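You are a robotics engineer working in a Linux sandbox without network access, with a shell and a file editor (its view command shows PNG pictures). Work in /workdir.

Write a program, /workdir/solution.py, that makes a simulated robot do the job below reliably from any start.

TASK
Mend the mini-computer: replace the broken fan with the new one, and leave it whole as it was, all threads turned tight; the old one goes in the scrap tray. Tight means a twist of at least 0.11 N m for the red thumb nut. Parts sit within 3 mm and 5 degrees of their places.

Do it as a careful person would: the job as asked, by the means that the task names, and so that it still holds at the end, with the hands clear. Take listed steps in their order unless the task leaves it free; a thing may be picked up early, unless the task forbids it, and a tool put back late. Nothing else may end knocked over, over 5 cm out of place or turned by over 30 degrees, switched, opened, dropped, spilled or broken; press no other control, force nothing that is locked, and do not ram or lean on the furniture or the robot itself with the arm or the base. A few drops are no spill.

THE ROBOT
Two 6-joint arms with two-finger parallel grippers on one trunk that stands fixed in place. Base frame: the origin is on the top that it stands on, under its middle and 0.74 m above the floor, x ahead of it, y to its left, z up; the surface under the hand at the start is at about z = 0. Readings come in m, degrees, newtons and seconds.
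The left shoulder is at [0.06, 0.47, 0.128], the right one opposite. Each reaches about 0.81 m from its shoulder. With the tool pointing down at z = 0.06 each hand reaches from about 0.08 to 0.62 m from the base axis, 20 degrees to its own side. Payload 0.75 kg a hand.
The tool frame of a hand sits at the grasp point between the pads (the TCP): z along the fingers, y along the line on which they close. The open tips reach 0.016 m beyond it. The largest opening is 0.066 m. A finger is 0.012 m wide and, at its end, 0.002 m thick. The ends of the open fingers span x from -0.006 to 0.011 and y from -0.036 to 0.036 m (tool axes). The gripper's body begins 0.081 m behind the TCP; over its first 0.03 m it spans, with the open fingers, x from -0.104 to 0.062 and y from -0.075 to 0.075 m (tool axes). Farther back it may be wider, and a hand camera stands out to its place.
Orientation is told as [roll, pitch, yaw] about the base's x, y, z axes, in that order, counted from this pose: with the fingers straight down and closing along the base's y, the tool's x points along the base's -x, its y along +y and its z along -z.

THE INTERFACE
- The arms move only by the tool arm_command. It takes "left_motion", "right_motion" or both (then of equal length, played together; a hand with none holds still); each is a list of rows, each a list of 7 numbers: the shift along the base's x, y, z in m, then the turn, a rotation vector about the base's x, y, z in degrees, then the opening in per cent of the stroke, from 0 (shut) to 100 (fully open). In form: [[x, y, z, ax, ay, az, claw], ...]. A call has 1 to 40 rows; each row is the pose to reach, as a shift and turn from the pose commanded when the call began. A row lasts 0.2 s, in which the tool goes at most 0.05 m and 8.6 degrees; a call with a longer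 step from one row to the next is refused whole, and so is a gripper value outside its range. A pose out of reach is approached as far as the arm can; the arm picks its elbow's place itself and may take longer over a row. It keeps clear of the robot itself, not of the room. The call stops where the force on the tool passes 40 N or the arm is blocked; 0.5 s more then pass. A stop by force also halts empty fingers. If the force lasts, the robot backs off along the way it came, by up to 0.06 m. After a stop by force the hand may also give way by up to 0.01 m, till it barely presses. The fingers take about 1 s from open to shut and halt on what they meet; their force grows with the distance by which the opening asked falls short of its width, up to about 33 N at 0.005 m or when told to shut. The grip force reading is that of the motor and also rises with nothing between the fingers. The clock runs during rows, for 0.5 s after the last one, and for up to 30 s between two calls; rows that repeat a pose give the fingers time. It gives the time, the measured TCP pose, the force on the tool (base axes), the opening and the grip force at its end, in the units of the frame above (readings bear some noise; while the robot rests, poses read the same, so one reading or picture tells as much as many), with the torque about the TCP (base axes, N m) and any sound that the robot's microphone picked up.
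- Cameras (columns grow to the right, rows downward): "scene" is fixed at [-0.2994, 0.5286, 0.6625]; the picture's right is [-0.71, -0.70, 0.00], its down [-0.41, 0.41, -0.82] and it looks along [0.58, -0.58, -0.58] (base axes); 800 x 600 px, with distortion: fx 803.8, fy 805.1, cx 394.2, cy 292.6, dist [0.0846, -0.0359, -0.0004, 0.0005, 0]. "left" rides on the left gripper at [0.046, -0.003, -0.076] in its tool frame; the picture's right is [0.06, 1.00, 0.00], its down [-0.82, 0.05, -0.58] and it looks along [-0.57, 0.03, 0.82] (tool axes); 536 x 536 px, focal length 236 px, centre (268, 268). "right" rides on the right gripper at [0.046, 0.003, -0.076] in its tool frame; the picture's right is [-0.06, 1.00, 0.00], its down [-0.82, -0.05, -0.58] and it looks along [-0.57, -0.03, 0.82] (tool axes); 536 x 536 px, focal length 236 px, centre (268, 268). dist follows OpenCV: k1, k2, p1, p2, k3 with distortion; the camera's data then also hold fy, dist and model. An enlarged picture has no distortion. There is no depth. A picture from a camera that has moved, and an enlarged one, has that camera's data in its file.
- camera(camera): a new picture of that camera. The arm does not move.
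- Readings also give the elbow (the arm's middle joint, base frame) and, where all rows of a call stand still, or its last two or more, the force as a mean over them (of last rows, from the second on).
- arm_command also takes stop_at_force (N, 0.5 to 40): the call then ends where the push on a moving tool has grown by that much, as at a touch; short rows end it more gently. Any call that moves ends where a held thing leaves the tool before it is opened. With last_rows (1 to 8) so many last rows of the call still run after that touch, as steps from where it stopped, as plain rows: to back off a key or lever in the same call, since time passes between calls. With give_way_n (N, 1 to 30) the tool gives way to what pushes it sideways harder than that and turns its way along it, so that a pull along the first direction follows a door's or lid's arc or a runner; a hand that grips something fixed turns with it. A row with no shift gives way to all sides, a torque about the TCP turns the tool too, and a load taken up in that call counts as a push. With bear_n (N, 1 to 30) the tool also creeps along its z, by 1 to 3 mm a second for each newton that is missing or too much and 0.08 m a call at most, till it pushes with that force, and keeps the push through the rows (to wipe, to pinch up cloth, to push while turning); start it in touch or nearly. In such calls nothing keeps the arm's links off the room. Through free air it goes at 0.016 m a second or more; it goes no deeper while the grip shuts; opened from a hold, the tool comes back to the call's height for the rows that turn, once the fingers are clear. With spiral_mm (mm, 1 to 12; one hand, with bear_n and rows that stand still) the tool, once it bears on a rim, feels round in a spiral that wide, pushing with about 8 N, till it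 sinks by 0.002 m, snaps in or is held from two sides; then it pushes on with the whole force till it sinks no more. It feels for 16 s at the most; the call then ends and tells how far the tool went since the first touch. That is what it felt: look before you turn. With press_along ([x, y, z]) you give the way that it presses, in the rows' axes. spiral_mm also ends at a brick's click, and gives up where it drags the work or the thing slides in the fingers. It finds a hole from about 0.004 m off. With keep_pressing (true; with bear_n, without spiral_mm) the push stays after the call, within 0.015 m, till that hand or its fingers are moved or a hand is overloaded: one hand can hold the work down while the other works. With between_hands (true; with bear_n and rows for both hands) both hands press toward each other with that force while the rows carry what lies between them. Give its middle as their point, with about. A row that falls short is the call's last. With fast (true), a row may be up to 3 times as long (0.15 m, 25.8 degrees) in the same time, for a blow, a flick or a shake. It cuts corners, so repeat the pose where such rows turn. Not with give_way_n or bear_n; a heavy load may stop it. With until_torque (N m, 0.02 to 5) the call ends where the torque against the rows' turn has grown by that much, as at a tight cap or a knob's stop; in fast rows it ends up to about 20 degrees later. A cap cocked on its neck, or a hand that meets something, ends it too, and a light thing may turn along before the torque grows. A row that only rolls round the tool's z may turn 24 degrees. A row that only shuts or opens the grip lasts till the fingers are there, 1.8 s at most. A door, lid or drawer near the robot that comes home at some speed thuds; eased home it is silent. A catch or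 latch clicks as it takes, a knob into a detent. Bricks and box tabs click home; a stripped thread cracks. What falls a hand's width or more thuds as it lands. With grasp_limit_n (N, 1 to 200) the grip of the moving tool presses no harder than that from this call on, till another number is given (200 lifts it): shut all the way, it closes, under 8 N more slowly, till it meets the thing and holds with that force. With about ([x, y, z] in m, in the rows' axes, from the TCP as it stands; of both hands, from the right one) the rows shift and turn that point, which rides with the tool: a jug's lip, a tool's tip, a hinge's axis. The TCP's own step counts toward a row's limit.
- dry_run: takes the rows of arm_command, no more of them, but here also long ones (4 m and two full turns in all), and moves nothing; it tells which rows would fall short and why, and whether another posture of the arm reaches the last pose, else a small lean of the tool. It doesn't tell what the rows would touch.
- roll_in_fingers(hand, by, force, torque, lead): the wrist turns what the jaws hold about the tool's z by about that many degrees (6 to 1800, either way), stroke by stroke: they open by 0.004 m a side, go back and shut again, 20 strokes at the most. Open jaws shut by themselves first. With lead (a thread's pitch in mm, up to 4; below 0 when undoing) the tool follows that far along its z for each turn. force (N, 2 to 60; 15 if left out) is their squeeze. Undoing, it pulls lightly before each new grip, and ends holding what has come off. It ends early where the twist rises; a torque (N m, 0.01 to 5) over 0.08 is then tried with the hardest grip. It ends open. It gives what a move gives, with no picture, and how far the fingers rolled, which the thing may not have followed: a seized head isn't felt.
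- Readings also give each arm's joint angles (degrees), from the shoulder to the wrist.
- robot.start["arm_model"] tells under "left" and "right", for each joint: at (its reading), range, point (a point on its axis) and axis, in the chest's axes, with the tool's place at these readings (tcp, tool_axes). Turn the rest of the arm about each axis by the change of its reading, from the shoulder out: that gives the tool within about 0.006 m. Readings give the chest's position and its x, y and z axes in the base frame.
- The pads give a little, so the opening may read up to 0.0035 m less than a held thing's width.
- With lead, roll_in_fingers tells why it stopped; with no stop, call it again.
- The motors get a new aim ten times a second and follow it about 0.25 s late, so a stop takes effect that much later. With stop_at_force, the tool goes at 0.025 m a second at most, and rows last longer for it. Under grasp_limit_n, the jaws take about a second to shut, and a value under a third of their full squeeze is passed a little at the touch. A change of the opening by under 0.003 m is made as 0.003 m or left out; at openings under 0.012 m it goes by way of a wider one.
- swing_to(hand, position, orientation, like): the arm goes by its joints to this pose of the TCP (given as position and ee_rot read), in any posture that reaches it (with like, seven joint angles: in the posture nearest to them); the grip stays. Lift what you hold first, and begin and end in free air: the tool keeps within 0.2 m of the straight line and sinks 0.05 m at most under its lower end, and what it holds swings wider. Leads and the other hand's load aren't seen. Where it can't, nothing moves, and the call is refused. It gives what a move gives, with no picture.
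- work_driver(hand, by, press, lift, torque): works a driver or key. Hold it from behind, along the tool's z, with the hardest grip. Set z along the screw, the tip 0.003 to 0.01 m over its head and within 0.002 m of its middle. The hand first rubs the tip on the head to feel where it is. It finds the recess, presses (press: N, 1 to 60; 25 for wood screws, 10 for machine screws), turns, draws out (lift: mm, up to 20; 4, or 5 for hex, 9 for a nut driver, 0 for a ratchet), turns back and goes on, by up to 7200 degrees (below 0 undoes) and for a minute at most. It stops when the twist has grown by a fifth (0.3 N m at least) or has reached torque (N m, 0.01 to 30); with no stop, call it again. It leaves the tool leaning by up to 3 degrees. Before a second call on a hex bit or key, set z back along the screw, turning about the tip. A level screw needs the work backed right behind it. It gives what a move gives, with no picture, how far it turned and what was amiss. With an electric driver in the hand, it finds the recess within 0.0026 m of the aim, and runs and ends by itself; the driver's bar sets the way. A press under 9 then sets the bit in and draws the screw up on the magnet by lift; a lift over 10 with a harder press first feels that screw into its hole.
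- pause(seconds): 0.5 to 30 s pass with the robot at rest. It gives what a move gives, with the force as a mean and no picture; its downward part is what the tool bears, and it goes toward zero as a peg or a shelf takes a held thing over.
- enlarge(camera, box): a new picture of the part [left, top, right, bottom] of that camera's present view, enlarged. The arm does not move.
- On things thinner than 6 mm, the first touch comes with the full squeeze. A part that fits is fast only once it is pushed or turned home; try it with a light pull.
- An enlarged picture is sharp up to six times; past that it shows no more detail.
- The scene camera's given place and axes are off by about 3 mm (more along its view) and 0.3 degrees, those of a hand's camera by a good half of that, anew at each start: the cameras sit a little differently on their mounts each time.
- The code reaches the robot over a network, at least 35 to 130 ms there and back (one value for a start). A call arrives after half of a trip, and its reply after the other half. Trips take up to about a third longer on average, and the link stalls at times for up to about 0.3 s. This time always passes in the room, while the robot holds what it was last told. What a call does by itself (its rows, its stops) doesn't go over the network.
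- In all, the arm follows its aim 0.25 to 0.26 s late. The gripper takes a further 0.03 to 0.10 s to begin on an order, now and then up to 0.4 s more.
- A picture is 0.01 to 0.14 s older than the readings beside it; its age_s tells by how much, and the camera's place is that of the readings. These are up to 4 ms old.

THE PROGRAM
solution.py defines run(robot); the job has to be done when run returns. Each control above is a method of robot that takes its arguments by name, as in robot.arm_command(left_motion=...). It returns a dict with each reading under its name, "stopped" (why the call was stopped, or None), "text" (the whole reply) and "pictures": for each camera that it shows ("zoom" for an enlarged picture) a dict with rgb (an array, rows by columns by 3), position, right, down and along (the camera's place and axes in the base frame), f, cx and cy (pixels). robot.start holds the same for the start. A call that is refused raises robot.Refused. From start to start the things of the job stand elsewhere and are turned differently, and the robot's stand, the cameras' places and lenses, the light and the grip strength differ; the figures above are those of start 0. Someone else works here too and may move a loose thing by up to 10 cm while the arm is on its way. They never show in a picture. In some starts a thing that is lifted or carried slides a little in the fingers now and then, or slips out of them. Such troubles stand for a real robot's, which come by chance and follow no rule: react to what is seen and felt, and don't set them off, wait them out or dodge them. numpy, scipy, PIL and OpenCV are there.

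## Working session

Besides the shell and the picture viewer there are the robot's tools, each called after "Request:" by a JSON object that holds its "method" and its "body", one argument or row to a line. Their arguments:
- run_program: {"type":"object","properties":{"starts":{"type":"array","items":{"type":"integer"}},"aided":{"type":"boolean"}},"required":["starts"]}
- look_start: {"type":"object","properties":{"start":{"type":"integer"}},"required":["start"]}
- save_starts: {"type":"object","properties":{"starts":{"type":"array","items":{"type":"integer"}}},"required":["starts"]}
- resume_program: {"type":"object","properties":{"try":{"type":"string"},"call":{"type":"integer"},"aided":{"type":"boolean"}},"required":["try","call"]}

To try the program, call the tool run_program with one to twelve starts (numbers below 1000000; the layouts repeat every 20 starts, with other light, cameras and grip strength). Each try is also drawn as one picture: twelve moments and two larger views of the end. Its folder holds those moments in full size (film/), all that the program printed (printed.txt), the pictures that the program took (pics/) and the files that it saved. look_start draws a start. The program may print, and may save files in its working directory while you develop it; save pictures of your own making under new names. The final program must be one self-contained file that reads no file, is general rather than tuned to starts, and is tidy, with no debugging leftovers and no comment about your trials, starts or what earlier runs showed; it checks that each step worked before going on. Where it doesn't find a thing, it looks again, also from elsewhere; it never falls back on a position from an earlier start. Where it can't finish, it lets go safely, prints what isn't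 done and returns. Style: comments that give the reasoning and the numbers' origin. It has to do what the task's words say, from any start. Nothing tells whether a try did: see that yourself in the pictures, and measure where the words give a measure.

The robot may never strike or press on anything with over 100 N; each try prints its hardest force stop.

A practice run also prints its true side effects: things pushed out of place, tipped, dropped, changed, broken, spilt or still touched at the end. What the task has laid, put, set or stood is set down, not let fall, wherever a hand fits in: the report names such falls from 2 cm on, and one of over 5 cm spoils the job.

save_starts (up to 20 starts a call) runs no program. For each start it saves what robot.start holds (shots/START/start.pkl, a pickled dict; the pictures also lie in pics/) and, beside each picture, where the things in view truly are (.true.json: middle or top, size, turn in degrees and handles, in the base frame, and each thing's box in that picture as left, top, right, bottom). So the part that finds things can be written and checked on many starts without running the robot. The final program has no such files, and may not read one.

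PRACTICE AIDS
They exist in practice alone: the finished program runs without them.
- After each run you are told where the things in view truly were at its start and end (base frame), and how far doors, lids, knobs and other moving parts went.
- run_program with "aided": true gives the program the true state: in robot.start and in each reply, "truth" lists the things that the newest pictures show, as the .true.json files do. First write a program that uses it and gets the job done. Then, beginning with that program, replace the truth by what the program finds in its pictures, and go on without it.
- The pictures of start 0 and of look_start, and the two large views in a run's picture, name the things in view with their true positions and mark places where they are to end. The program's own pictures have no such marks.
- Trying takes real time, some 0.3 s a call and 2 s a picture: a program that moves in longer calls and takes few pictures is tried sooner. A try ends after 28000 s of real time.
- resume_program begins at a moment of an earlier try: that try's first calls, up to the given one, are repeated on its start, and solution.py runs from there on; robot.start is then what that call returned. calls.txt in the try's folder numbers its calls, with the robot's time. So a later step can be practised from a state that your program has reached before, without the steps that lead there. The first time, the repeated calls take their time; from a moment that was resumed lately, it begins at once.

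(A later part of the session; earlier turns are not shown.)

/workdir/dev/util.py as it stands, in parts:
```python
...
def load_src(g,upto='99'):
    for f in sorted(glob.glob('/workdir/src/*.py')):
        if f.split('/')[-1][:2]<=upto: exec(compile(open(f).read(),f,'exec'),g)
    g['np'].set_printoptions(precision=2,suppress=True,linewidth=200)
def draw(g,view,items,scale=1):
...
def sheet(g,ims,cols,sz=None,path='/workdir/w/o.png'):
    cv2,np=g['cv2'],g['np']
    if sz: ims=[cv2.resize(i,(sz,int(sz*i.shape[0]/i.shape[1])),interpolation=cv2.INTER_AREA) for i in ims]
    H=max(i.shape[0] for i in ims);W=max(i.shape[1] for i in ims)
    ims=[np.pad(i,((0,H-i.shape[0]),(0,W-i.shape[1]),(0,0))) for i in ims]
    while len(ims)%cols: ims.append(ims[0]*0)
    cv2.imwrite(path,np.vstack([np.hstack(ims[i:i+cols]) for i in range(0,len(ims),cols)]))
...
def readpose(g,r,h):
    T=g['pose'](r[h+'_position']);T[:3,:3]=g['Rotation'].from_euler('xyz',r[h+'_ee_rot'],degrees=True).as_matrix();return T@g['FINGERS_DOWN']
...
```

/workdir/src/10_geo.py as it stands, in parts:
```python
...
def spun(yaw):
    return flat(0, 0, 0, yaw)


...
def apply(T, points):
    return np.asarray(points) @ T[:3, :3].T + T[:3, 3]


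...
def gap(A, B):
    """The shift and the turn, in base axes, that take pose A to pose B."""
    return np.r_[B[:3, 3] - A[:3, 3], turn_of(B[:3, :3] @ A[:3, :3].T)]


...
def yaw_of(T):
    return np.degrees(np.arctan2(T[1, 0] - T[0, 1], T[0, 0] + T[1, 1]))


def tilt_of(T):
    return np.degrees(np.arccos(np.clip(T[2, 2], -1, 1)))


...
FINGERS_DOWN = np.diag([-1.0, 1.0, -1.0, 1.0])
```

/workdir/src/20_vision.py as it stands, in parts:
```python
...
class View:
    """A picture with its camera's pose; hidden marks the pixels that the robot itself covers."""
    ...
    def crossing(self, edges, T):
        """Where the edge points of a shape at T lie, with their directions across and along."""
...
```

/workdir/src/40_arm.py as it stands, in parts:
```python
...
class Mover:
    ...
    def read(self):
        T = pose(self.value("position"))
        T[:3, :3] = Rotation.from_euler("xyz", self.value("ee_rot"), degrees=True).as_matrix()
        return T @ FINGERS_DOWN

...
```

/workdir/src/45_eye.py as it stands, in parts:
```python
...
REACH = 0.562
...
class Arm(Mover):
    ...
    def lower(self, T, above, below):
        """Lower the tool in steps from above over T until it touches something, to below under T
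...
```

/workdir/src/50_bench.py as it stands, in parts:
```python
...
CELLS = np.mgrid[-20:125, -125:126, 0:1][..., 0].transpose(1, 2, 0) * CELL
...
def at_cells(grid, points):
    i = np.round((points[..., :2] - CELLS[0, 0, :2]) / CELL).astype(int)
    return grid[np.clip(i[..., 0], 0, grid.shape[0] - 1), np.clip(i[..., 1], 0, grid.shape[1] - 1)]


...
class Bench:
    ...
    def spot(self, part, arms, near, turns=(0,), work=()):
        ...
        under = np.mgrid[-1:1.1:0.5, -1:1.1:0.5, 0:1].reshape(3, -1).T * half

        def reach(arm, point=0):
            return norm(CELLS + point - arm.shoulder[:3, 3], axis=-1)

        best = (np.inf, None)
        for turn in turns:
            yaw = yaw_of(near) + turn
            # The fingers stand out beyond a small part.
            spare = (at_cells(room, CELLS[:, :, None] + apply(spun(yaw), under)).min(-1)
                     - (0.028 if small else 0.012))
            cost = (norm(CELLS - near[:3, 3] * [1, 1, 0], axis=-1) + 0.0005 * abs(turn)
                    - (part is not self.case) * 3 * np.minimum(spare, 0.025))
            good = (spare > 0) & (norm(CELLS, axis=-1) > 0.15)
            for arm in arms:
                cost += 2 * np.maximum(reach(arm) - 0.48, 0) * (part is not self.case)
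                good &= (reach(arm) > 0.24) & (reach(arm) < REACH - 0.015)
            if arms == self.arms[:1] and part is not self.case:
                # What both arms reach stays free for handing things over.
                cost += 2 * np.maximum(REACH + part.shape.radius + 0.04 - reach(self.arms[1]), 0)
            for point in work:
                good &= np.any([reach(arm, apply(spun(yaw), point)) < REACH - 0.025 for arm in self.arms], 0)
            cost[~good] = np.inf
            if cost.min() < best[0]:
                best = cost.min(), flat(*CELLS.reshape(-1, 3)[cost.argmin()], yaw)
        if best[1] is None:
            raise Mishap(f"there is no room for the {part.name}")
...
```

```bash
cd /workdir; cat src/60_handling.py src/70_job.py
```

```text
# ---------------------------------------------------------------- taking and placing parts

FULL_GRIP = 200


class Handling(Bench):
    """Takes parts and sets them down. Only one arm works at a time; the other waits at home."""

    def arm_for(self, *places):
        """The first arm that reaches all these places, or None."""
        for margin in (0.02, 0):
            for arm in self.arms:
                if all(arm.reaches(T, margin) for T in places):
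                    return arm
        return None

    def clear_for(self, arm):
        for other in self.arms:
            if other is not arm:
                self.go_home(other)

    def best_grasp(self, arm, part, goals):
        """The least awkward grasp, both where the part is and at the best of the goals."""
        # With its corner toward the hand camera, the lid leaves two sides of the case in view.
        yaws = np.arange(0, 360, 90 if part.shape.period else 30) + 45 * (part in (self.lid, self.case))

        def cost(grasp):
            return (self.awkwardness(arm, part.pose @ grasp)
                    + min((self.awkwardness(arm, goal @ grasp) for goal in goals), default=0))

        return min(map(part.grasp, yaws), key=cost)

    def approach(self, arm, part, grasp_for):
        """Bring the open fingers over a part till it is seen where it was expected."""
        self.clear_for(arm)
        arm.set_fingers(part.width + 18 * MM)
        for _ in range(4):
            expected, grasp = part.pose, grasp_for()
            self.travel(arm, raised(expected @ grasp, 0.05))
            self.look(arm, part, 8 * MM)
            if apart(expected, part.pose) < 0.02 and abs(wrap(yaw_of(inv(expected) @ part.pose))) < 12:
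                expected = part.pose
                arm.settle(raised(expected @ grasp, 0.02), 2 * MM)
                self.look(arm, part)
                if apart(expected, part.pose) < 5 * MM:
                    return grasp
            if not arm.reaches(part.pose):
                break
        raise Mishap(f"the {part.name} keeps out of the {arm.side} hand's way")

    def shut_on(self, arm, part, force=FULL_GRIP):
        """The pads give, so the opening reads up to 3.5 mm less than the part's width."""
        width = arm.set_fingers(0, grasp_limit_n=force)
        if not -4.5 * MM < width - part.width < 2.5 * MM:
            arm.set_fingers(part.width + 18 * MM)
            raise Mishap(f"the fingers didn't shut on the {part.name}")

    def lift(self, arm, part):
        """Lift a gripped part off, and make sure that the case stays behind."""
        arm.load, arm.grip = part, inv(arm.tool) @ part.pose
        arm.grip[1, 3] = 0
        start, was_on = arm.tool, part.on
        part.lay(part.pose)
        arm.go(raised(start, 0.008), step=3 * MM, free=False)
        arm.go(raised(start, 0.02), step=0.01)
        view = self.picture(arm)
        if was_on and part is not self.lid:
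            mark = self.landmark(self.case)
            fit = locate(view, mark.shape, raised(mark.pose, 4 * MM), [3 * MM, 3 * MM, 5 * MM, 3, 3, 3])
            if fit.pose[2, 3] - mark.pose[2, 3] > 5 * MM and fit.match > mark.shape.sure:
                arm.go(start, step=3 * MM, free=False)
                part.lay(part.seat, self.case)
                self.let_go(arm)
                raise Mishap(f"the {part.name} didn't come off")

    def take(self, arm, part, goals=()):
        grasp = self.approach(arm, part, lambda: self.best_grasp(arm, part, goals))
        arm.settle(raised(part.pose @ grasp, 0.014), 1.5 * MM)
        arm.settle(part.pose @ grasp, MM)
        arm.relax()
        self.shut_on(arm, part)
        self.lift(arm, part)

    def let_go(self, arm):
        """Ease the push, open the fingers and draw them up clear of the part."""
        width, arm.load = arm.load.width, None
        arm.relax()
        arm.set_fingers(width + 14 * MM)
        arm.go(raised(arm.tool, 0.03), step=0.01)

    def easiest(self, arm, goals):
        return min(goals, key=lambda goal: self.awkwardness(arm, goal @ inv(arm.grip)))

    def set_down(self, arm, goal):
        """Set the load down on the level ground at goal, and let go."""
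        part = arm.load
        self.travel(arm, raised(goal, 0.02) @ inv(arm.grip))
        self.picture(arm)
        T = goal @ inv(arm.grip)
        doubt = min(3 * arm.doubt(T, 0, 0)[2], 9 * MM)
        arm.go(raised(T, doubt + 4 * MM), step=0.01)
        over = arm.lower(T, doubt + MM, doubt + 6 * MM)
        if over > doubt + 2 * MM:
            arm.go(raised(T, 0.03))
            raise Mishap(f"something lies where the {part.name} was to go")
        part.lay(levelled(arm.tool @ arm.grip, goal[2, 3]))
        self.let_go(arm)
        self.look(arm, part)

    def turned(self, part, T):
        """The poses in which a part may lie at T. The lid and the duct keep the way they face."""
        step = 360 if part in (self.lid, self.duct, self.case) else part.shape.period or 30
        return [T @ spun(yaw) for yaw in np.arange(0, 360, step)]

    def find_room(self, part, arms):
        self.survey()
        return self.spot(part, arms, part.pose)

    def put_aside(self, part):
        arm = self.arm_for(part.pose)
        if not arm:
            raise Mishap(f"the {part.name} is out of reach")
        goals = self.turned(part, self.find_room(part, [arm]))
        self.take(arm, part, goals)
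        self.set_down(arm, self.easiest(arm, goals))

    def fetch(self, part, goal):
        """Get a part into a hand that reaches the goal, by way of the other hand if need be."""
        if not self.arm_for(part.pose, goal):
            arm = self.arm_for(part.pose)
            if not arm or not self.arm_for(goal):
                raise Mishap(f"the {part.name} or its place is out of reach")
            goals = self.turned(part, self.find_room(part, self.arms))
            self.take(arm, part, goals)
            self.set_down(arm, self.easiest(arm, goals))
        arm = self.arm_for(part.pose, goal)
        if not arm:
            raise Mishap(f"the {part.name} was handed over out of reach")
        self.take(arm, part, self.turned(part, goal))
        return arm

    def shift_case(self, by):
        self.case.local = pose(by * [1, 1, 0]) @ self.case.local

    def aim(self, arm, tool_at):
        """Measure where the load's seat is from close by. tool_at gives the tool's pose that puts
        the load some height over the seat."""
        part = arm.load
        if part is self.lid:
            # The lid hides the case. It is looked past from two places to one side, and what the
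            # distance does to the result is reckoned back to no distance.
            seen = []
            for aside in (0.05, 0.025):
                self.travel(arm, tool_at(part.entry + 4 * MM) @ pose((-aside, 0, 0)))
                self.look(arm, self.case, aside / 10)
                seen.append(self.case.pose[:3, 3])
            self.shift_case(seen[1] - seen[0])
        elif part in self.nuts:
            # The lid has play on the studs, so the stud itself is sought, just above the held nut.
            arm.settle(tool_at(0.026), MM)
            self.look(arm, self.case)
            stud = raised(self.case.pose @ part.seat, -THREAD)
            fit = locate(self.picture(arm, close=True), STUD_SHAPE, stud, [MM, MM, 0.1 * MM, 0.1, 0.1, 0.1])
            if fit.match > STUD_SHAPE.sure and fit.shown > 0.5:
                self.shift_case(fit.pose[:3, 3] - stud[:3, 3])
        else:
            arm.settle(tool_at(part.entry + 5 * MM), 1.5 * MM)
            self.look(arm, self.case)

    def height_over_seat(self, arm):
        """How far the load is over its seat, by a picture that shows both."""
        if arm.load is not self.lid:
            self.look(arm, self.case)
        return (inv(self.case.pose @ arm.load.seat) @ arm.tool @ arm.grip)[2, 3]

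    def enter(self, arm):
        """Lower the load into its seat in the case. Gives the tool's pose with the load seated."""
        part = arm.load
        seat = inv(self.case.pose) @ self.easiest(arm, self.turned(part, self.case.pose @ part.seat))

        def tool_at(height):
            return raised(self.case.pose @ seat, height) @ inv(arm.grip)

        if part is not self.lid:
            self.travel(arm, tool_at(0.035))
            self.look(arm, self.case, 6 * MM)
        for _ in range(5):
            self.aim(arm, tool_at)
            arm.go(tool_at(part.entry + 5 * MM), step=0.01)
            arm.settle(tool_at(part.entry + 2 * MM), 0.5 * MM, part.shape.radius)
            arm.lower(tool_at(0), part.entry - MM, 5 * MM)
            if self.height_over_seat(arm) < 0.6 * part.entry:
                return tool_at(0)
            arm.go(raised(arm.tool, 6 * MM), step=3 * MM, free=False)
        raise Mishap(f"the {part.name} doesn't go into its place")

    def misfit(self, arm, part, view):
        """How far a part lies from its seat, as a shift and turn."""
        seat = self.case.pose @ part.seat
        fit = locate(view, part.shape, seat, [2 * MM, 2 * MM, 2 * MM, 2, 2, 3])
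        if fit.match < 0.75 * part.shape.sure:
            return np.full(6, np.inf)
        return gap(seat, fit.pose)


# ---------------------------------------------------------------- the job

# One stroke of the wrist on a nut, in degrees.
STROKE_TURN = 160
# The task asks for 0.11 N m; the roll joint's friction makes the reading unsure by 0.05 N m.
TIGHT = 0.17


class Repair(Handling):
    def __init__(self, robot):
        super().__init__(robot)
        self.case_was_at = None

    def look_around(self):
        self.survey()
        # The arm with more bare bench round it takes the case apart, as it has room for the parts.
        self.arms.sort(key=lambda arm: -self.bare[norm(CELLS - arm.shoulder[:3, 3], axis=-1) < 0.5].sum())

    def move_case(self, arm, goal):
        self.take(arm, self.case, [goal])
        self.set_down(arm, goal)

    def bring_case_within_reach(self):
        """Move the shut case, if the arms can't work on it where it stands."""
        if self.arms[0].reaches(self.case.pose, 0.01) and all(
                any(arm.reaches(nut.pose, 0.012) for arm in self.arms) for nut in self.nuts):
            return
        arm = self.arm_for(self.case.pose)
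        if not arm:
            raise Mishap("the case is out of reach")
        if self.case_was_at is None:
            self.case_was_at = self.case.pose
        self.survey()
        self.move_case(arm, self.spot(self.case, [arm, self.arms[0]], self.case.pose,
                                      range(-75, 76, 15), [nut.seat[:3, 3] for nut in self.nuts]))

    def put_case_back(self):
        if self.case_was_at is not None:
            self.move_case(self.arm_for(self.case.pose, self.case_was_at), self.case_was_at)

    def over_nut(self, nut, yaw):
        return pose(nut.pose[:3, 3]) @ nut.grasp(yaw)

    def stroke_yaw(self, arm, nut):
        """The tool's yaw in the middle of the least awkward stroke."""
        def cost(yaw):
            q = arm.solve(self.over_nut(nut, yaw))
            if q is None or abs(q[5]) > ROLL - 10 - STROKE_TURN / 2:
                return np.inf
            return sum(self.awkwardness(arm, self.over_nut(nut, yaw + STROKE_TURN * share))
                       for share in (-0.5, -0.25, 0, 0.25, 0.5))

        return min(range(0, 360, 20), key=cost)

    def centre_on(self, arm, nut, yaw):
        """Put the roll axis on the nut's, or each stroke would drag the light case about.
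        Gives the nut's height over the lid as seen."""
        self.look(arm, self.case)
        fit = locate(arm.view(close=True), NUT_SHAPE, nut.pose, [MM, MM, 1.5 * MM, 0.1, 0.1, 0.1])
        if fit.match < 0.7 * NUT_SHAPE.sure:
            raise Mishap("a nut isn't on its stud")
        self.shift_case(fit.pose[:3, 3] - nut.pose[:3, 3])
        before = arm.command
        arm.settle(self.over_nut(nut, yaw), 0.8 * MM, 0)
        if arm.command is not before:
            arm.relax()
        return fit.pose[2, 3] - nut.seat[2, 3] + THREAD

    def turn_nut(self, arm, nut, angle, force, **options):
        """Grip a nut and turn it. Gives how far the hand turned, and whether it was stopped."""
        self.shut_on(arm, nut, force)
        before = arm.joints[5]
        reply = arm.roll(angle, **options)
        turned = np.sign(angle) * abs(arm.joints[5] - before)
        top = nut.seat[2, 3]
        nut.local = levelled(nut.seat, np.clip(nut.local[2, 3] + PITCH * turned / 360, top - THREAD, top))
        return turned, bool(reply["stopped"])

    def turn_back(self, arm, nut, turned):
        arm.set_fingers(nut.width + 12 * MM)
        arm.roll(-turned)

    def come_over_nut(self, nut, side):
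        """Bring a hand over a nut on its stud, at one end of its stroke."""
        arm = self.arm_for(nut.pose)
        if not arm:
            raise Mishap("a nut is out of reach")
        yaw = self.stroke_yaw(arm, nut) + side * STROKE_TURN / 2
        self.approach(arm, nut, lambda: inv(nut.pose) @ self.over_nut(nut, yaw))
        arm.settle(raised(self.over_nut(nut, yaw), 0.014), 1.5 * MM)
        arm.settle(self.over_nut(nut, yaw), 1.5 * MM)
        return arm, yaw

    def unscrew(self, nut):
        if not nut.on:
            return
        arm = self.arm_for(nut.pose)
        if not arm:
            raise Mishap("a nut is out of reach")
        goals = self.turned(nut, self.find_room(nut, [arm]))
        arm, yaw = self.come_over_nut(nut, -1)
        # Once the nut is at the top of its thread, half a turn more makes sure that it is off.
        spare = 0
        for _ in range(30):
            height = self.centre_on(arm, nut, yaw)
            at_top = nut.local[2, 3] > nut.seat[2, 3] - 1e-6
            if at_top and height < THREAD - 1.5 * MM:
                nut.local = raised(nut.seat, height - THREAD)
            spare = spare + 1 if at_top else 0
            turned, _ = self.turn_nut(arm, nut, STROKE_TURN, FULL_GRIP)
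            if spare and height > THREAD - 1.5 * MM:
                self.lift(arm, nut)
                self.set_down(arm, self.easiest(arm, goals))
                return
            self.turn_back(arm, nut, STROKE_TURN)
        raise Mishap("a nut doesn't come off")

    def scrap_old_fan(self):
        fan = self.old_fan
        arm = self.fetch(fan, raised(self.tray.pose, 4 * MM))
        goal = self.easiest(arm, self.turned(fan, raised(self.tray.pose, 4 * MM)))
        self.travel(arm, raised(goal, 0.05) @ inv(arm.grip))
        self.look(arm, self.tray, 8 * MM)
        self.set_down(arm, self.easiest(arm, self.turned(fan, raised(self.tray.pose, 4 * MM))))
        fan.lay(inv(self.tray.pose) @ fan.pose, self.tray)

    def fit(self, part):
        """Put a part in its place in the case, and see that it lies there."""
        arm = self.fetch(part, self.case.pose @ part.seat)
        T = self.enter(arm)
        if part is self.new_fan:
            for depth in (6, 9, 12, 15):
                reply = arm.go(raised(T, -depth * MM), free=False)
                if "click" in reply["text"] or arm.value("ft_force")[2] > 25:
                    break
        part.lay(part.seat, self.case)
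        self.let_go(arm)
        view = self.look(arm, self.case)
        print(part.name, self.misfit(arm, part, view) * [1e3, 1e3, 1e3, 1, 1, 1])

    def screw_on(self, nut):
        if not nut.on:
            arm = self.fetch(nut, self.case.pose @ nut.seat)
            self.enter(arm)
            nut.lay(nut.seat, self.case)
            self.let_go(arm)
        arm, yaw = self.come_over_nut(nut, 1)
        for _ in range(30):
            height = self.centre_on(arm, nut, yaw)
            turned, stopped = self.turn_nut(arm, nut, -STROKE_TURN, 15, until_torque=TIGHT)
            print("down", round(height * 1e3, 1), round(turned), stopped, arm.value("torque"))
            if stopped:
                arm.set_fingers(nut.width + 12 * MM)
                arm.go(raised(arm.tool, 0.03))
                return
            self.turn_back(arm, nut, -STROKE_TURN)
        raise Mishap("a nut doesn't get tight")

    def recover(self):
        """Get both hands empty and clear, and find what was lost."""
        for arm in self.arms:
            if arm.load:
                self.set_down(arm, self.easiest(arm, self.turned(
                    arm.load, self.spot(arm.load, [arm], arm.tool @ arm.grip))))
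            elif arm.opening == 0:
                arm.set_fingers(arm.value("grip_width") + 14 * MM)
        self.survey()

    def steps(self):
        first, second = self.nuts
        return [("finding the parts", self.look_around),
                ("bringing the case within reach", self.bring_case_within_reach),
                ("undoing the first nut", lambda: self.unscrew(first)),
                ("undoing the second nut", lambda: self.unscrew(second)),
                ("taking off the lid", lambda: self.put_aside(self.lid)),
                ("taking out the air duct", lambda: self.put_aside(self.duct)),
                ("scrapping the broken fan", self.scrap_old_fan),
                ("pressing in the new fan", lambda: self.fit(self.new_fan)),
                ("putting back the air duct", lambda: self.fit(self.duct)),
                ("putting on the lid", lambda: self.fit(self.lid)),
                ("screwing on the first nut", lambda: self.screw_on(first)),
                ("screwing on the second nut", lambda: self.screw_on(second)),
                ("putting the case back", self.put_case_back)]


def run(robot):
    repair = Repair(robot)
    steps, failures = repair.steps(), 0
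    while steps and failures < 2:
        try:
            if failures:
                repair.recover()
            steps[0][1]()
            steps, failures = steps[1:], 0
        except (Mishap, robot.Refused) as mishap:
            print(f"While {steps[0][0]}: {mishap}.")
            failures += 1
    for arm in repair.arms:
        repair.go_home(arm)
    print("Not done: " + ", ".join(name for name, _ in steps) + "." if steps else "The fan is replaced.")
```

```bash
cd /workdir; cat dev/hook.py dev/util.py dev/build.py dev/mont.py w/off1.py; ls runs w
```

```text
# ---- development hook (not part of the program)
import pickle,time,sys,traceback
np.set_printoptions(precision=2,suppress=True,linewidth=200)
LOG=[];_call=Link.call;_locate=locate;_run=run;_T0=time.time();_state=dict(n=0)
def _where():
    f=sys._getframe(2);n=[]
    while f and f.f_code.co_name!='run':
        if f.f_code.co_name not in('<lambda>','send','drive','go','call','<listcomp>','_w'): n.append(f.f_code.co_name)
        f=f.f_back
    return '/'.join(n[::-1])
def _c(self,control,**k):
    _state['link']=self;_state['n']+=1
    try: r=_call(self,control,**k)
    except Exception as e:
        LOG.append(dict(kind='refused',control=control,args=k,where=_where(),why=str(e)));raise
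    e=dict(kind='call',n=_state['n'],control=control,args=k,where=_where(),real=time.time()-_T0,r={a:b for a,b in r.items() if a not in('pictures','text','truth')},truth=r.get('truth'),
        text=[l for l in r.get('text','').split('\n') if not l.startswith(('left','right','chest','time','truth'))])
    if 'job' in _state: e['arms']={a.side:dict(command=a.command.copy(),lag=a.lag.copy(),error=a.error.value.copy(),grip=a.grip.copy(),load=a.load and a.load.name) for a in _state['job'].arms}
    for p in r.get('pictures',{}).values():
        p['id']=len(LOG);e['pic']={a:b for a,b in p.items() if a!='rgb'}
    LOG.append(e);return r
Link.call=_c
def locate(view,shape,guess,doubt):
    t=time.time();f=_locate(view,shape,guess,doubt)
    LOG.append(dict(kind='fit',where=_where(),pic=view.data.get('id'),cam=view.pose.copy(),hidden=cv2.imencode('.png',view.hidden)[1],shape=[k for k,v in globals().items() if v is shape][0],guess=guess.copy(),doubt=np.array(doubt),pose=f.pose.copy(),match=f.match,shown=f.shown,spread=f.spread,t=time.time()-t))
    return f
_init=Repair.__init__
def _i(self,robot): _init(self,robot);_state['job']=self;LOG.append(dict(kind='init',mount={a.side:a.mount for a in self.arms},told={a.side:a.told_mount for a in self.arms},start={k:v for k,v in robot.start.items() if k!='pictures'}))
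Repair.__init__=_i
_mi=Mishap.__init__
def _m(self,*a): _mi(self,*a);LOG.append(dict(kind='mishap',why=str(a),where=_where()))
Mishap.__init__=_m
_sv=Bench.survey
def _s(self): _sv(self);LOG.append(dict(kind='map',bare=np.packbits(self.bare),poses={t.name+str(i):t.pose.copy() for i,t in enumerate(self.things)}))
Bench.survey=_s
def run(robot):
    try: _run(robot)
    finally:
        pickle.dump(LOG,open('log.pkl','wb'));print('real %.0f s, fits %.0f s'%(time.time()-_T0,sum(e['t'] for e in LOG if e['kind']=='fit')))
import glob,pickle,json,sys
def load_src(g,upto='99'):
    for f in sorted(glob.glob('/workdir/src/*.py')):
        if f.split('/')[-1][:2]<=upto: exec(compile(open(f).read(),f,'exec'),g)
    g['np'].set_printoptions(precision=2,suppress=True,linewidth=200)
def draw(g,view,items,scale=1):
    cv2,np=g['cv2'],g['np']
    im=view.data['rgb'][:,:,::-1].copy();im=(255*(im/255)**0.8).astype(np.uint8)
    im[view.hidden>0]=(im[view.hidden>0]*0.7+[60,0,0]).astype(np.uint8)
    im=cv2.resize(im,None,fx=scale,fy=scale,interpolation=cv2.INTER_CUBIC)
    for (E,T),col in zip(items,[(0,255,0),(255,0,255),(0,255,255),(255,255,0)]*5):
        for a in view.crossing(E,T)[1]:
            if abs(a).max()<3000: cv2.circle(im,(int((a[0]+.5)*scale*16-8),int((a[1]+.5)*scale*16-8)),12,col,-1,cv2.LINE_AA,4)
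    return im
def sheet(g,ims,cols,sz=None,path='/workdir/w/o.png'):
    cv2,np=g['cv2'],g['np']
    if sz: ims=[cv2.resize(i,(sz,int(sz*i.shape[0]/i.shape[1])),interpolation=cv2.INTER_AREA) for i in ims]
    H=max(i.shape[0] for i in ims);W=max(i.shape[1] for i in ims)
    ims=[np.pad(i,((0,H-i.shape[0]),(0,W-i.shape[1]),(0,0))) for i in ims]
    while len(ims)%cols: ims.append(ims[0]*0)
    cv2.imwrite(path,np.vstack([np.hstack(ims[i:i+cols]) for i in range(0,len(ims),cols)]))
def plots(grid,cols,w=260,h=230,path='/workdir/w/o.png',line=False):
    """grid: list of (title,[(x,y),...])"""
    import cv2,numpy as np
    ims=[];C=[(0,0,220),(0,160,0),(220,0,0),(0,160,220),(200,0,200),(160,160,0),(0,0,0),(120,120,120),(0,90,140)]
    for t,S in grid:
        im=np.full((h,w,3),255,np.uint8);S=[(np.array(x,float),np.array(y,float)) for x,y in S]
        X=np.concatenate([x for x,y in S]);Y=np.concatenate([y for x,y in S]);x0,x1,y0,y1=X.min(),X.max()+1e-9,Y.min(),Y.max()+1e-9
        f=lambda x,y:(int(8+(x-x0)/(x1-x0)*(w-16)),int(h-16-(y-y0)/(y1-y0)*(h-34)))
        cv2.line(im,f(x0,0),f(x1,0),(200,200,200));cv2.line(im,f(0,y0),f(0,y1),(200,200,200))
        for i,(x,y) in enumerate(S):
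            for k,(a,b) in enumerate(zip(x,y)):
                cv2.circle(im,f(a,b),2,C[i%9],-1)
                if line and k: cv2.line(im,f(x[k-1],y[k-1]),f(a,b),C[i%9])
        cv2.putText(im,f'{t} y {y0:.2f}..{y1:.2f}',(3,12),0,.42,(0,0,0));cv2.putText(im,f'x {x0:.2f}..{x1:.2f}',(3,h-3),0,.42,(0,0,0));cv2.rectangle(im,(0,0),(w,h),(0,0,0));ims.append(im)
    while len(ims)%cols: ims.append(ims[0]*0)
    cv2.imwrite(path,np.vstack([np.hstack(ims[i:i+cols]) for i in range(0,len(ims),cols)]))
def readpose(g,r,h):
    T=g['pose'](r[h+'_position']);T[:3,:3]=g['Rotation'].from_euler('xyz',r[h+'_ee_rot'],degrees=True).as_matrix();return T@g['FINGERS_DOWN']
def rectify(g,v,T,z,half,res,c=(0,0)):
    cv2,np=g['cv2'],g['np'];a=np.arange(-half,half+1e-6,res);X,Y=np.meshgrid(a+c[0],-a+c[1])
    uv=v.project(g['apply'](T,np.stack([X,Y,0*X+z],-1)*1e-3)).astype(np.float32)
    return cv2.remap(v.data['rgb'][:,:,::-1].copy(),uv,None,cv2.INTER_CUBIC)
"""build.py [extra files...]: concatenates src into solution.py, then the extras"""
import glob,sys
s=''.join(open(f).read() for f in sorted(glob.glob('/workdir/src/*.py')))
for f in sys.argv[1:]: s+='\n'+open(f).read()
open('/workdir/solution.py','w').write(s);compile(s,'solution.py','exec');print(len(s.split('\n')),'lines')
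import sys,glob,cv2,numpy as np
# usage: mont.py run cols size pattern-or-indices
run=sys.argv[1];cols=int(sys.argv[2]);sz=int(sys.argv[3]);sel=sys.argv[4:]
fs=sorted(glob.glob(f'/workdir/runs/{run}/pics/*.png'),key=lambda f:int(f.split('/')[-1].split('_')[0]))
if sel and sel[0].isalpha(): fs=[f for f in fs if any(k in f.split('/')[-1] for k in sel[0].split('X'))];sel=sel[1:]
if sel and ':' in sel[0]: a=[int(x) if x else None for x in sel[0].split(':')];fs=fs[slice(*a)]
elif sel: fs=[f for f in fs if str(int(f.split('/')[-1].split('_')[0])) in sel]
ims=[]
for f in fs:
    im=cv2.imread(f);s=sz/max(im.shape[:2]);im=cv2.resize(im,None,fx=s,fy=s,interpolation=cv2.INTER_AREA);o=np.zeros((sz,sz,3),np.uint8);o[:im.shape[0],:im.shape[1]]=(255*(im[:sz,:sz]/255)**0.8)
    cv2.putText(o,f.split('/')[-1][:-4],(5,18),0,0.55,(0,255,255),1);ims.append(o)
while len(ims)%cols: ims.append(ims[0]*0)
cv2.imwrite('/workdir/w/o.png',np.vstack([np.hstack(ims[i:i+cols]) for i in range(0,len(ims),cols)]));print(len(fs))
import sys,time;sys.path.insert(0,'dev')
from util import *
load_src(globals(),'70');G=globals()
st,rd,pics=pickle.load(open('runs/014_start5/home.pkl','rb'))
class Fake:
    start=st;Refused=ValueError
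    def camera(s,camera): return pics[camera]
j=Repair(Fake());j.link.reading.update(rd);t=time.time();j.look_around();print(time.time()-t,[a.side for a in j.arms])
for x in j.things: print(x.name,x.pose[:3,3]*1e3,yaw_of(x.pose))
a=j.arms[0]
for p in(j.lid,j.duct,j.nuts[0]):
    t=time.time();s=j.spot(p,[a],p.pose);print(p.name,s[:3,3]*1e3,time.time()-t);t=time.time();g=j.best_grasp(a,p,j.turned(p,s));print(time.time()-t)
print(j.spot(j.new_fan,j.arms,j.new_fan.pose)[:3,3]*1e3);t=time.time();print(j.stroke_yaw(a,j.nuts[0]),time.time()-t)
print(a.chain.point,a.chain.tool[:3,3])
runs:
002_start6
003_start0
004_start1
004_start11
004_start13
004_start18
004_start2
004_start4
005_start0
006_start0
007_start0
008_start0
009_start0
010_start0
011_start0
012_start0
012_start1
013_start1
014_start19
014_start5
015_start19
016_start19

w:
a.py
a.txt
an14.py
an15.py
an15b.py
an16.py
b.py
b.txt
c.py
cal1.pkl
cal1.py
d.py
e.py
f0.png
f1.png
f10.png
f11.png
f12.png
f13.png
f14.png
f15.png
f16.png
f17.png
f18.png
f19.png
f20.png
f21.png
f4.png
f5.png
f6.png
f7.png
f8.png
f9.png
fing.pkl
fing.py
fing2.py
fing3.py
fingP.pkl
fingP2.pkl
fr.py
fr2.py
fr3.py
fr4.py
m0.png
m1.png
map.py
nut.py
o.png
off1.py
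reach.py
sc.py
sc2.py
sc3.py
t.py
truth.pkl
vt.py
x14.py
x15.py
x16.py
```

View /workdir/start0/pics/000_scene.png

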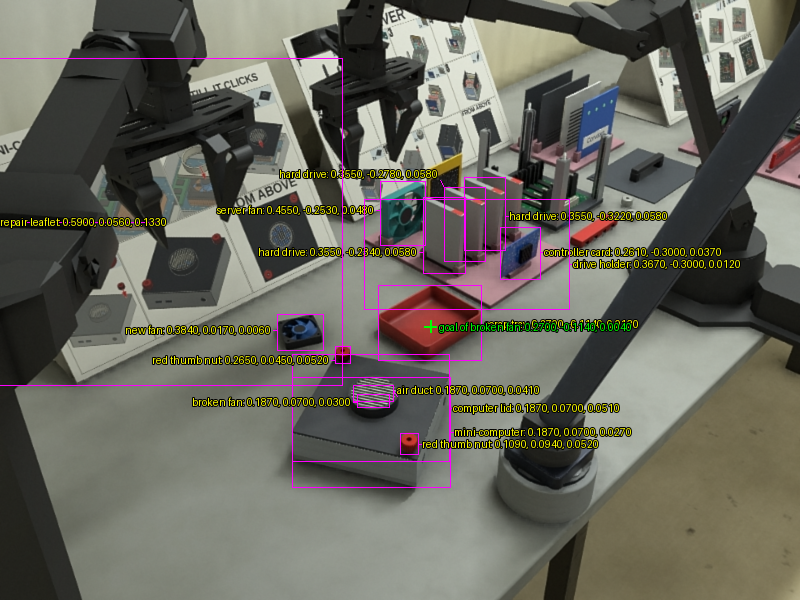

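```bash
cd /workdir; python3 - <<'E'
import re
s=open('src/50_bench.py').read()
s=s.replace('''            # The fingers stand out beyond a small part.
            spare = (at_cells(room, CELLS[:, :, None] + apply(spun(yaw), under)).min(-1)
                     - (0.028 if small else 0.012))
            cost = (norm(CELLS - near[:3, 3] * [1, 1, 0], axis=-1) + 0.0005 * abs(turn)
                    - (part is not self.case) * 3 * np.minimum(spare, 0.025))
            good = (spare > 0) & (norm(CELLS, axis=-1) > 0.15)
''','''            # The fingers stand out beyond a small part, by up to 28 mm.
            spare = at_cells(room, CELLS[:, :, None] + apply(spun(yaw), under)).min(-1) - 0.012
            cost = (norm(CELLS - near[:3, 3] * [1, 1, 0], axis=-1) + 0.0005 * abs(turn)
                    - (part is not self.case) * 3 * np.minimum(spare, 0.025 + 0.016 * small)
                    - small * 20 * np.minimum(spare, 0.016))
            good = (spare > 0) & (norm(CELLS, axis=-1) > 0.09 + part.shape.radius)
''')
s=s.replace('''                cost += 2 * np.maximum(reach(arm) - 0.48, 0) * (part is not self.case)
                good &= (reach(arm) > 0.24) & (reach(arm) < REACH - 0.015)
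''','''                cost += 2 * np.maximum(reach(arm) - 0.48, 0) * (part is not self.case)
                cost += 20 * np.maximum(reach(arm) - REACH + 0.02, 0)
                good &= (reach(arm) > 0.24) & (reach(arm) < REACH - 0.008)
''')
open('src/50_bench.py','w').write(s)
E
cat > dev/log.py <<'E'
"""log.py run [from [to]] [-v]: prints a run's log"""
import sys;sys.path.insert(0,'/workdir/dev')
from util import *
load_src(globals(),'25');G=globals()
def load(run): return pickle.load(open(glob.glob(f'/workdir/runs/{run}*/log.pkl')[0],'rb'))
def short(w): return '/'.join(w.split('/')[-4:])
def P(T): return '(%.1f %.1f %.1f y%.1f t%.1f)'%(*(T[:3,3]*1e3),yaw_of(T),min(tilt_of(T),180-tilt_of(T)))
if __name__=='__main__':
    a=[x for x in sys.argv[1:] if x[0]!='-'];L=load(a[0]);lo=int(a[1]) if len(a)>1 else 0;hi=int(a[2]) if len(a)>2 else 10**6;n=0;last=None
    brief='-b' in sys.argv;fits='-f' in sys.argv
    for i,e in enumerate(L):
        if e['kind']=='call': n=e['n']
        if not lo<=n<=hi: continue
        if e['kind']=='call':
            top=e['where'].split('/')[0];r=e['r']
            if brief or fits:
                w='/'.join(e['where'].split('/')[:2])
                if brief and w!=last and not w.startswith(('unscrew/turn','unscrew/centre','screw_on/turn','screw_on/centre')): print(n,'t%.0f'%r.get('time_s',0),w)
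                last=w
                if r.get('stopped') and 'until_torque' not in e['args']: print(n,'STOP',r['stopped'])
                continue
            if e['control'] in('camera','enlarge'): continue
            h=e['args'].get('hand') or ('left' if 'left_motion' in e['args'] else 'right');T=readpose(G,r,h);rows=e['args'].get(h+'_motion')
            print(n,'t%.0f'%r['time_s'],short(e['where'])[-34:],h[0],len(rows) if rows else e['control'],P(T@FINGERS_DOWN),'F',np.round(r[h+'_ft_force']).astype(int).tolist(),'Tz %.2f'%r[h+'_torque'][2],'w%.1f'%(r[h+'_grip_width']*1e3),r['stopped'] or '',[t for t in e['text'] if 'sound' in t.lower()] or '',e['text'] if '-v' in sys.argv else '')
        elif e['kind']=='fit' and not brief:
            d=gap(e['guess'],e['pose']);print('  ',n,'fit#%d'%i,short(e['where'])[-26:],e['shape'][:-6],P(e['pose']),'d',np.round(d*[1e3,1e3,1e3,1,1,1],1).tolist(),'m%.2f s%.2f'%(e['match'],e['shown']))
        elif e['kind'] in('mishap','refused'): print('  ',n,e['kind'].upper(),e['where'],e['why'][:200])
E
cat > dev/fits.py <<'E'
"""fits.py run cols size fit-indices...: draws fits"""
import sys;sys.path.insert(0,'/workdir/dev')
from log import *
def getview(run,L,e):
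    c=L[e['pic']];f=glob.glob(glob.glob(f'/workdir/runs/{run}*')[0]+'/pics/%03d_*.png'%c['n'])[0]
    v=View(dict(c['pic'],rgb=cv2.imread(f)[:,:,::-1].copy()),e['cam']);v.hidden=cv2.imdecode(e['hidden'],0);return v,c['n']
if __name__=='__main__':
    run=sys.argv[1];L=load(run);ims=[];sz=int(sys.argv[3]);crop='-c' in sys.argv
    for i in [x for x in sys.argv[4:] if x[0]!='-']:
        e=L[int(i)];v,n=getview(run,L,e);E=G[e['shape']].edges
        k=2 if crop else 1
        im=draw(G,v,[(E,e['pose'])],k)
        if crop:
            uv=v.crossing(E,e['pose'])[1]*k;c=(uv.max(0)+uv.min(0))/2;h=int(max((uv.max(0)-uv.min(0)).max()*.65,80));im=cv2.getRectSubPix(im,(2*h,2*h),tuple(map(float,c)))
        im=cv2.resize(im,(sz,int(sz*im.shape[0]/im.shape[1])),interpolation=cv2.INTER_AREA);cv2.putText(im,f"#{i} n{n} m{e['match']:.2f}",(4,14),0,.45,(0,255,255));ims.append(im)
    sheet(G,ims,int(sys.argv[2]))
E
python3 w/off1.py; python3 dev/build.py dev/hook.py
```

```text
18.55500817298889 ['left', 'right']
case [239.62 176.18   0.  ] 91.11421470928059
scrap tray [179.95 -12.69   0.  ] 41.963665157257125
lid [239.62 176.18  42.  ] 91.11421470928059
air duct [239.62 176.18  32.  ] 91.11421470928059
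broken fan [239.62 176.18  24.  ] 91.11421470928059
new fan [371.38 225.78   0.  ] -64.80552759587644
thumb nut [180.5  233.04  45.  ] 91.11421470928059
thumb nut [298.73 119.32  45.  ] 91.11421470928059
lid [285. 375.   0.] 0.04586362838745117
0.1035313606262207
air duct [265. 345.   0.] 0.041596412658691406
0.11949443817138672
thumb nut [100. 230.   0.] 0.04654431343078613
2.194915533065796
[325.  10.   0.]
280 0.5580134391784668
[[ 0.06  0.47  0.08]
 [ 0.06  0.47  0.13]
 [-0.01  0.5   0.42]
 [ 0.17  0.42  0.48]
 [ 0.25  0.38  0.51]
 [ 0.25  0.38  0.41]] [0.25 0.38 0.31]
1416 lines
```

Request:
{"method": "run_program", "body": {
  "starts": [5,0,7],
  "aided": true
}}

```text
start 5: the program ran to its end; ended at 89 s after 36 calls; force stops 0; side effects: none; picture: runs/017_start5/film.png
truly, at the start (base frame, m): mini-computer middle [0.245, 0.173, 0.027], turned -89.0 degrees; air duct middle [0.245, 0.173, 0.041], turned -89.0 degrees; computer lid middle [0.245, 0.173, 0.051], turned -89.0 degrees; new fan middle [0.38, 0.227, 0.006], turned -65.0 degrees; red thumb nut middle [0.186, 0.23, 0.052], turned -89.0 degrees; red thumb nut middle [0.304, 0.116, 0.052], turned -89.0 degrees; broken fan middle [0.245, 0.173, 0.03], turned -89.0 degrees; scrap tray top [0.187, -0.014, 0.004], turned 42.0 degrees; server frame middle [0.33, -0.405, 0.068], turned -90.0 degrees; vented panel middle [0.399, -0.615, 0.064], turned -90.0 degrees; front panel middle [0.362, -0.615, 0.064], turned -90.0 degrees; panel holder middle [0.418, -0.615, 0.014], turned -90.0 degrees; server leaflet middle [0.594, -0.345, 0.133], turned -90.0 degrees; hard drive middle [0.305, -0.266, 0.058], turned -90.0 degrees; dust screen middle [0.405, -0.247, 0.056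], turned -90.0 degrees; hard drive middle [0.305, -0.222, 0.058], turned -90.0 degrees
truly, at the end (base frame, m): mini-computer middle [0.245, 0.173, 0.027], turned -89.0 degrees; air duct middle [0.245, 0.173, 0.041], turned -89.0 degrees; computer lid middle [0.245, 0.173, 0.051], turned -89.0 degrees; new fan middle [0.38, 0.227, 0.006], turned -65.0 degrees; red thumb nut middle [0.186, 0.23, 0.052], turned -89.0 degrees; red thumb nut middle [0.304, 0.116, 0.052], turned -89.0 degrees; broken fan middle [0.245, 0.173, 0.03], turned -89.0 degrees; scrap tray top [0.187, -0.014, 0.004], turned 42.0 degrees; server frame middle [0.33, -0.405, 0.068], turned -90.0 degrees; hard drive middle [0.305, -0.266, 0.058], turned -90.0 degrees; drive comb middle [0.2, -0.375, 0.008], turned -90.0 degrees; hard drive middle [0.305, -0.222, 0.058], turned -90.0 degrees; front panel middle [0.362, -0.615, 0.064], turned -90.0 degrees; dust screen middle [0.405, -0.247, 0.056], turned -90.0 degrees; vented panel middle [0.399, -0.615, 0.064], turned -90.0 degrees; hard drive middle [0.305, -0.178, 0.058], turned -90.0 degrees
While undoing the first nut: the case isn't where it was.
While undoing the first nut: the case isn't where it was.
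Not done: undoing the first nut, undoing the second nut, taking off the lid, taking out the air duct, scrapping the broken fan, pressing in the new fan, putting back the air duct, putting on the lid, screwing on the first nut, screwing on the second nut, putting the case back.
real 143 s, fits 49 s

start 0: the program ran to its end; ended at 253 s after 202 calls; force stops 0; side effects: none; picture: runs/017_start0/film.png
truly, at the start (base frame, m): mini-computer middle [0.187, 0.07, 0.027], turned -62.0 degrees; air duct middle [0.187, 0.07, 0.041], turned -62.0 degrees; computer lid middle [0.187, 0.07, 0.051], turned -62.0 degrees; new fan middle [0.384, 0.017, 0.006], turned 65.0 degrees; red thumb nut middle [0.109, 0.094, 0.052], turned -62.0 degrees; red thumb nut middle [0.265, 0.045, 0.052], turned -62.0 degrees; broken fan middle [0.187, 0.07, 0.03], turned -62.0 degrees; scrap tray top [0.27, -0.114, 0.004], turned 88.0 degrees; hard drive middle [0.355, -0.234, 0.058], turned -90.0 degrees; scrap tray middle [0.27, -0.114, 0.013], turned 88.0 degrees; hard drive middle [0.355, -0.278, 0.058], turned -90.0 degrees; server fan middle [0.455, -0.253, 0.048], turned -90.0 degrees; hard drive middle [0.355, -0.322, 0.058], turned -90.0 degrees; controller card middle [0.261, -0.3, 0.037], turned -90.0 degrees; repair leaflet middle [0.59, 0.056, 0.133], turned -92.0 degrees; drive holder middle [0.367, -0.3, 0.012], turned -90.0 degrees
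truly, at the end (base frame, m): mini-computer middle [0.187, 0.073, 0.027], turned -60.0 degrees; air duct middle [0.187, 0.073, 0.041], turned -60.0 degrees; computer lid middle [0.187, 0.073, 0.051], turned -60.0 degrees; new fan middle [0.384, 0.017, 0.006], turned 65.0 degrees; red thumb nut middle [0.108, 0.094, 0.052], turned -60.0 degrees; red thumb nut middle [0.34, 0.125, 0.007], turned -125.0 degrees; broken fan middle [0.187, 0.073, 0.03], turned -60.0 degrees; scrap tray top [0.27, -0.114, 0.004], turned 88.0 degrees; hard drive middle [0.355, -0.366, 0.058], turned -90.0 degrees; hard drive middle [0.355, -0.322, 0.058], turned -90.0 degrees; controller card middle [0.261, -0.3, 0.037], turned -90.0 degrees; hard drive middle [0.355, -0.278, 0.058], turned -90.0 degrees; drive comb middle [0.25, -0.475, 0.008], turned -90.0 degrees; server frame middle [0.38, -0.505, 0.068], turned -90.0 degrees; dust screen middle [0.455, -0.347, 0.056], turned -90.0 degrees; hard drive middle [0.355, -0.234, 0.058], turned -90.0 degrees
While undoing the second nut: the case isn't where it was.
While undoing the second nut: a nut isn't on its stud.
Not done: undoing the second nut, taking off the lid, taking out the air duct, scrapping the broken fan, pressing in the new fan, putting back the air duct, putting on the lid, screwing on the first nut, screwing on the second nut, putting the case back.
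real 363 s, fits 47 s

start 7: the program ran to its end; ended at 105 s after 49 calls; force stops 0; side effects: none; picture: runs/017_start7/film.png
truly, at the start (base frame, m): mini-computer middle [0.392, 0.151, 0.027], turned -82.0 degrees; air duct middle [0.392, 0.151, 0.041], turned -82.0 degrees; computer lid middle [0.392, 0.151, 0.051], turned -82.0 degrees; new fan middle [0.22, 0.07, 0.006], turned -144.0 degrees; red thumb nut middle [0.327, 0.2, 0.052], turned -82.0 degrees; red thumb nut middle [0.458, 0.102, 0.052], turned -82.0 degrees; broken fan middle [0.392, 0.151, 0.03], turned -82.0 degrees; scrap tray top [0.286, -0.106, 0.004], turned 31.0 degrees; scrap tray middle [0.286, -0.106, 0.013], turned 31.0 degrees; hard drive middle [0.355, -0.234, 0.058], turned -90.0 degrees; hard drive middle [0.355, -0.278, 0.058], turned -90.0 degrees; server fan middle [0.455, -0.253, 0.048], turned -90.0 degrees; hard drive middle [0.355, -0.322, 0.058], turned -90.0 degrees; controller card middle [0.261, -0.3, 0.037], turned -90.0 degrees; drive holder middle [0.367, -0.3, 0.012], turned -90.0 degrees; repair leaflet middle [0.65, 0.019, 0.133], turned -90.0 degrees
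truly, at the end (base frame, m): mini-computer middle [0.391, 0.151, 0.027], turned -81.0 degrees; air duct middle [0.391, 0.151, 0.041], turned -81.0 degrees; computer lid middle [0.391, 0.151, 0.051], turned -81.0 degrees; new fan middle [0.22, 0.07, 0.006], turned -144.0 degrees; red thumb nut middle [0.325, 0.2, 0.052], turned 71.0 degrees; red thumb nut middle [0.457, 0.102, 0.052], turned -81.0 degrees; broken fan middle [0.391, 0.151, 0.03], turned -81.0 degrees; scrap tray top [0.286, -0.106, 0.004], turned 31.0 degrees; hard drive middle [0.355, -0.366, 0.058], turned -90.0 degrees; hard drive middle [0.355, -0.322, 0.058], turned -90.0 degrees; controller card middle [0.261, -0.3, 0.037], turned -90.0 degrees; drive comb middle [0.25, -0.475, 0.008], turned -90.0 degrees; hard drive middle [0.355, -0.278, 0.058], turned -90.0 degrees; server frame middle [0.38, -0.505, 0.068], turned -90.0 degrees; dust screen middle [0.455, -0.347, 0.056], turned -90.0 degrees; hard drive middle [0.355, -0.234, 0.058], turned -90.0 degrees
While undoing the first nut: the case isn't where it was.
While undoing the first nut: the case isn't where it was.
Not done: undoing the first nut, undoing the second nut, taking off the lid, taking out the air duct, scrapping the broken fan, pressing in the new fan, putting back the air duct, putting on the lid, screwing on the first nut, screwing on the second nut, putting the case back.
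real 161 s, fits 46 s
```

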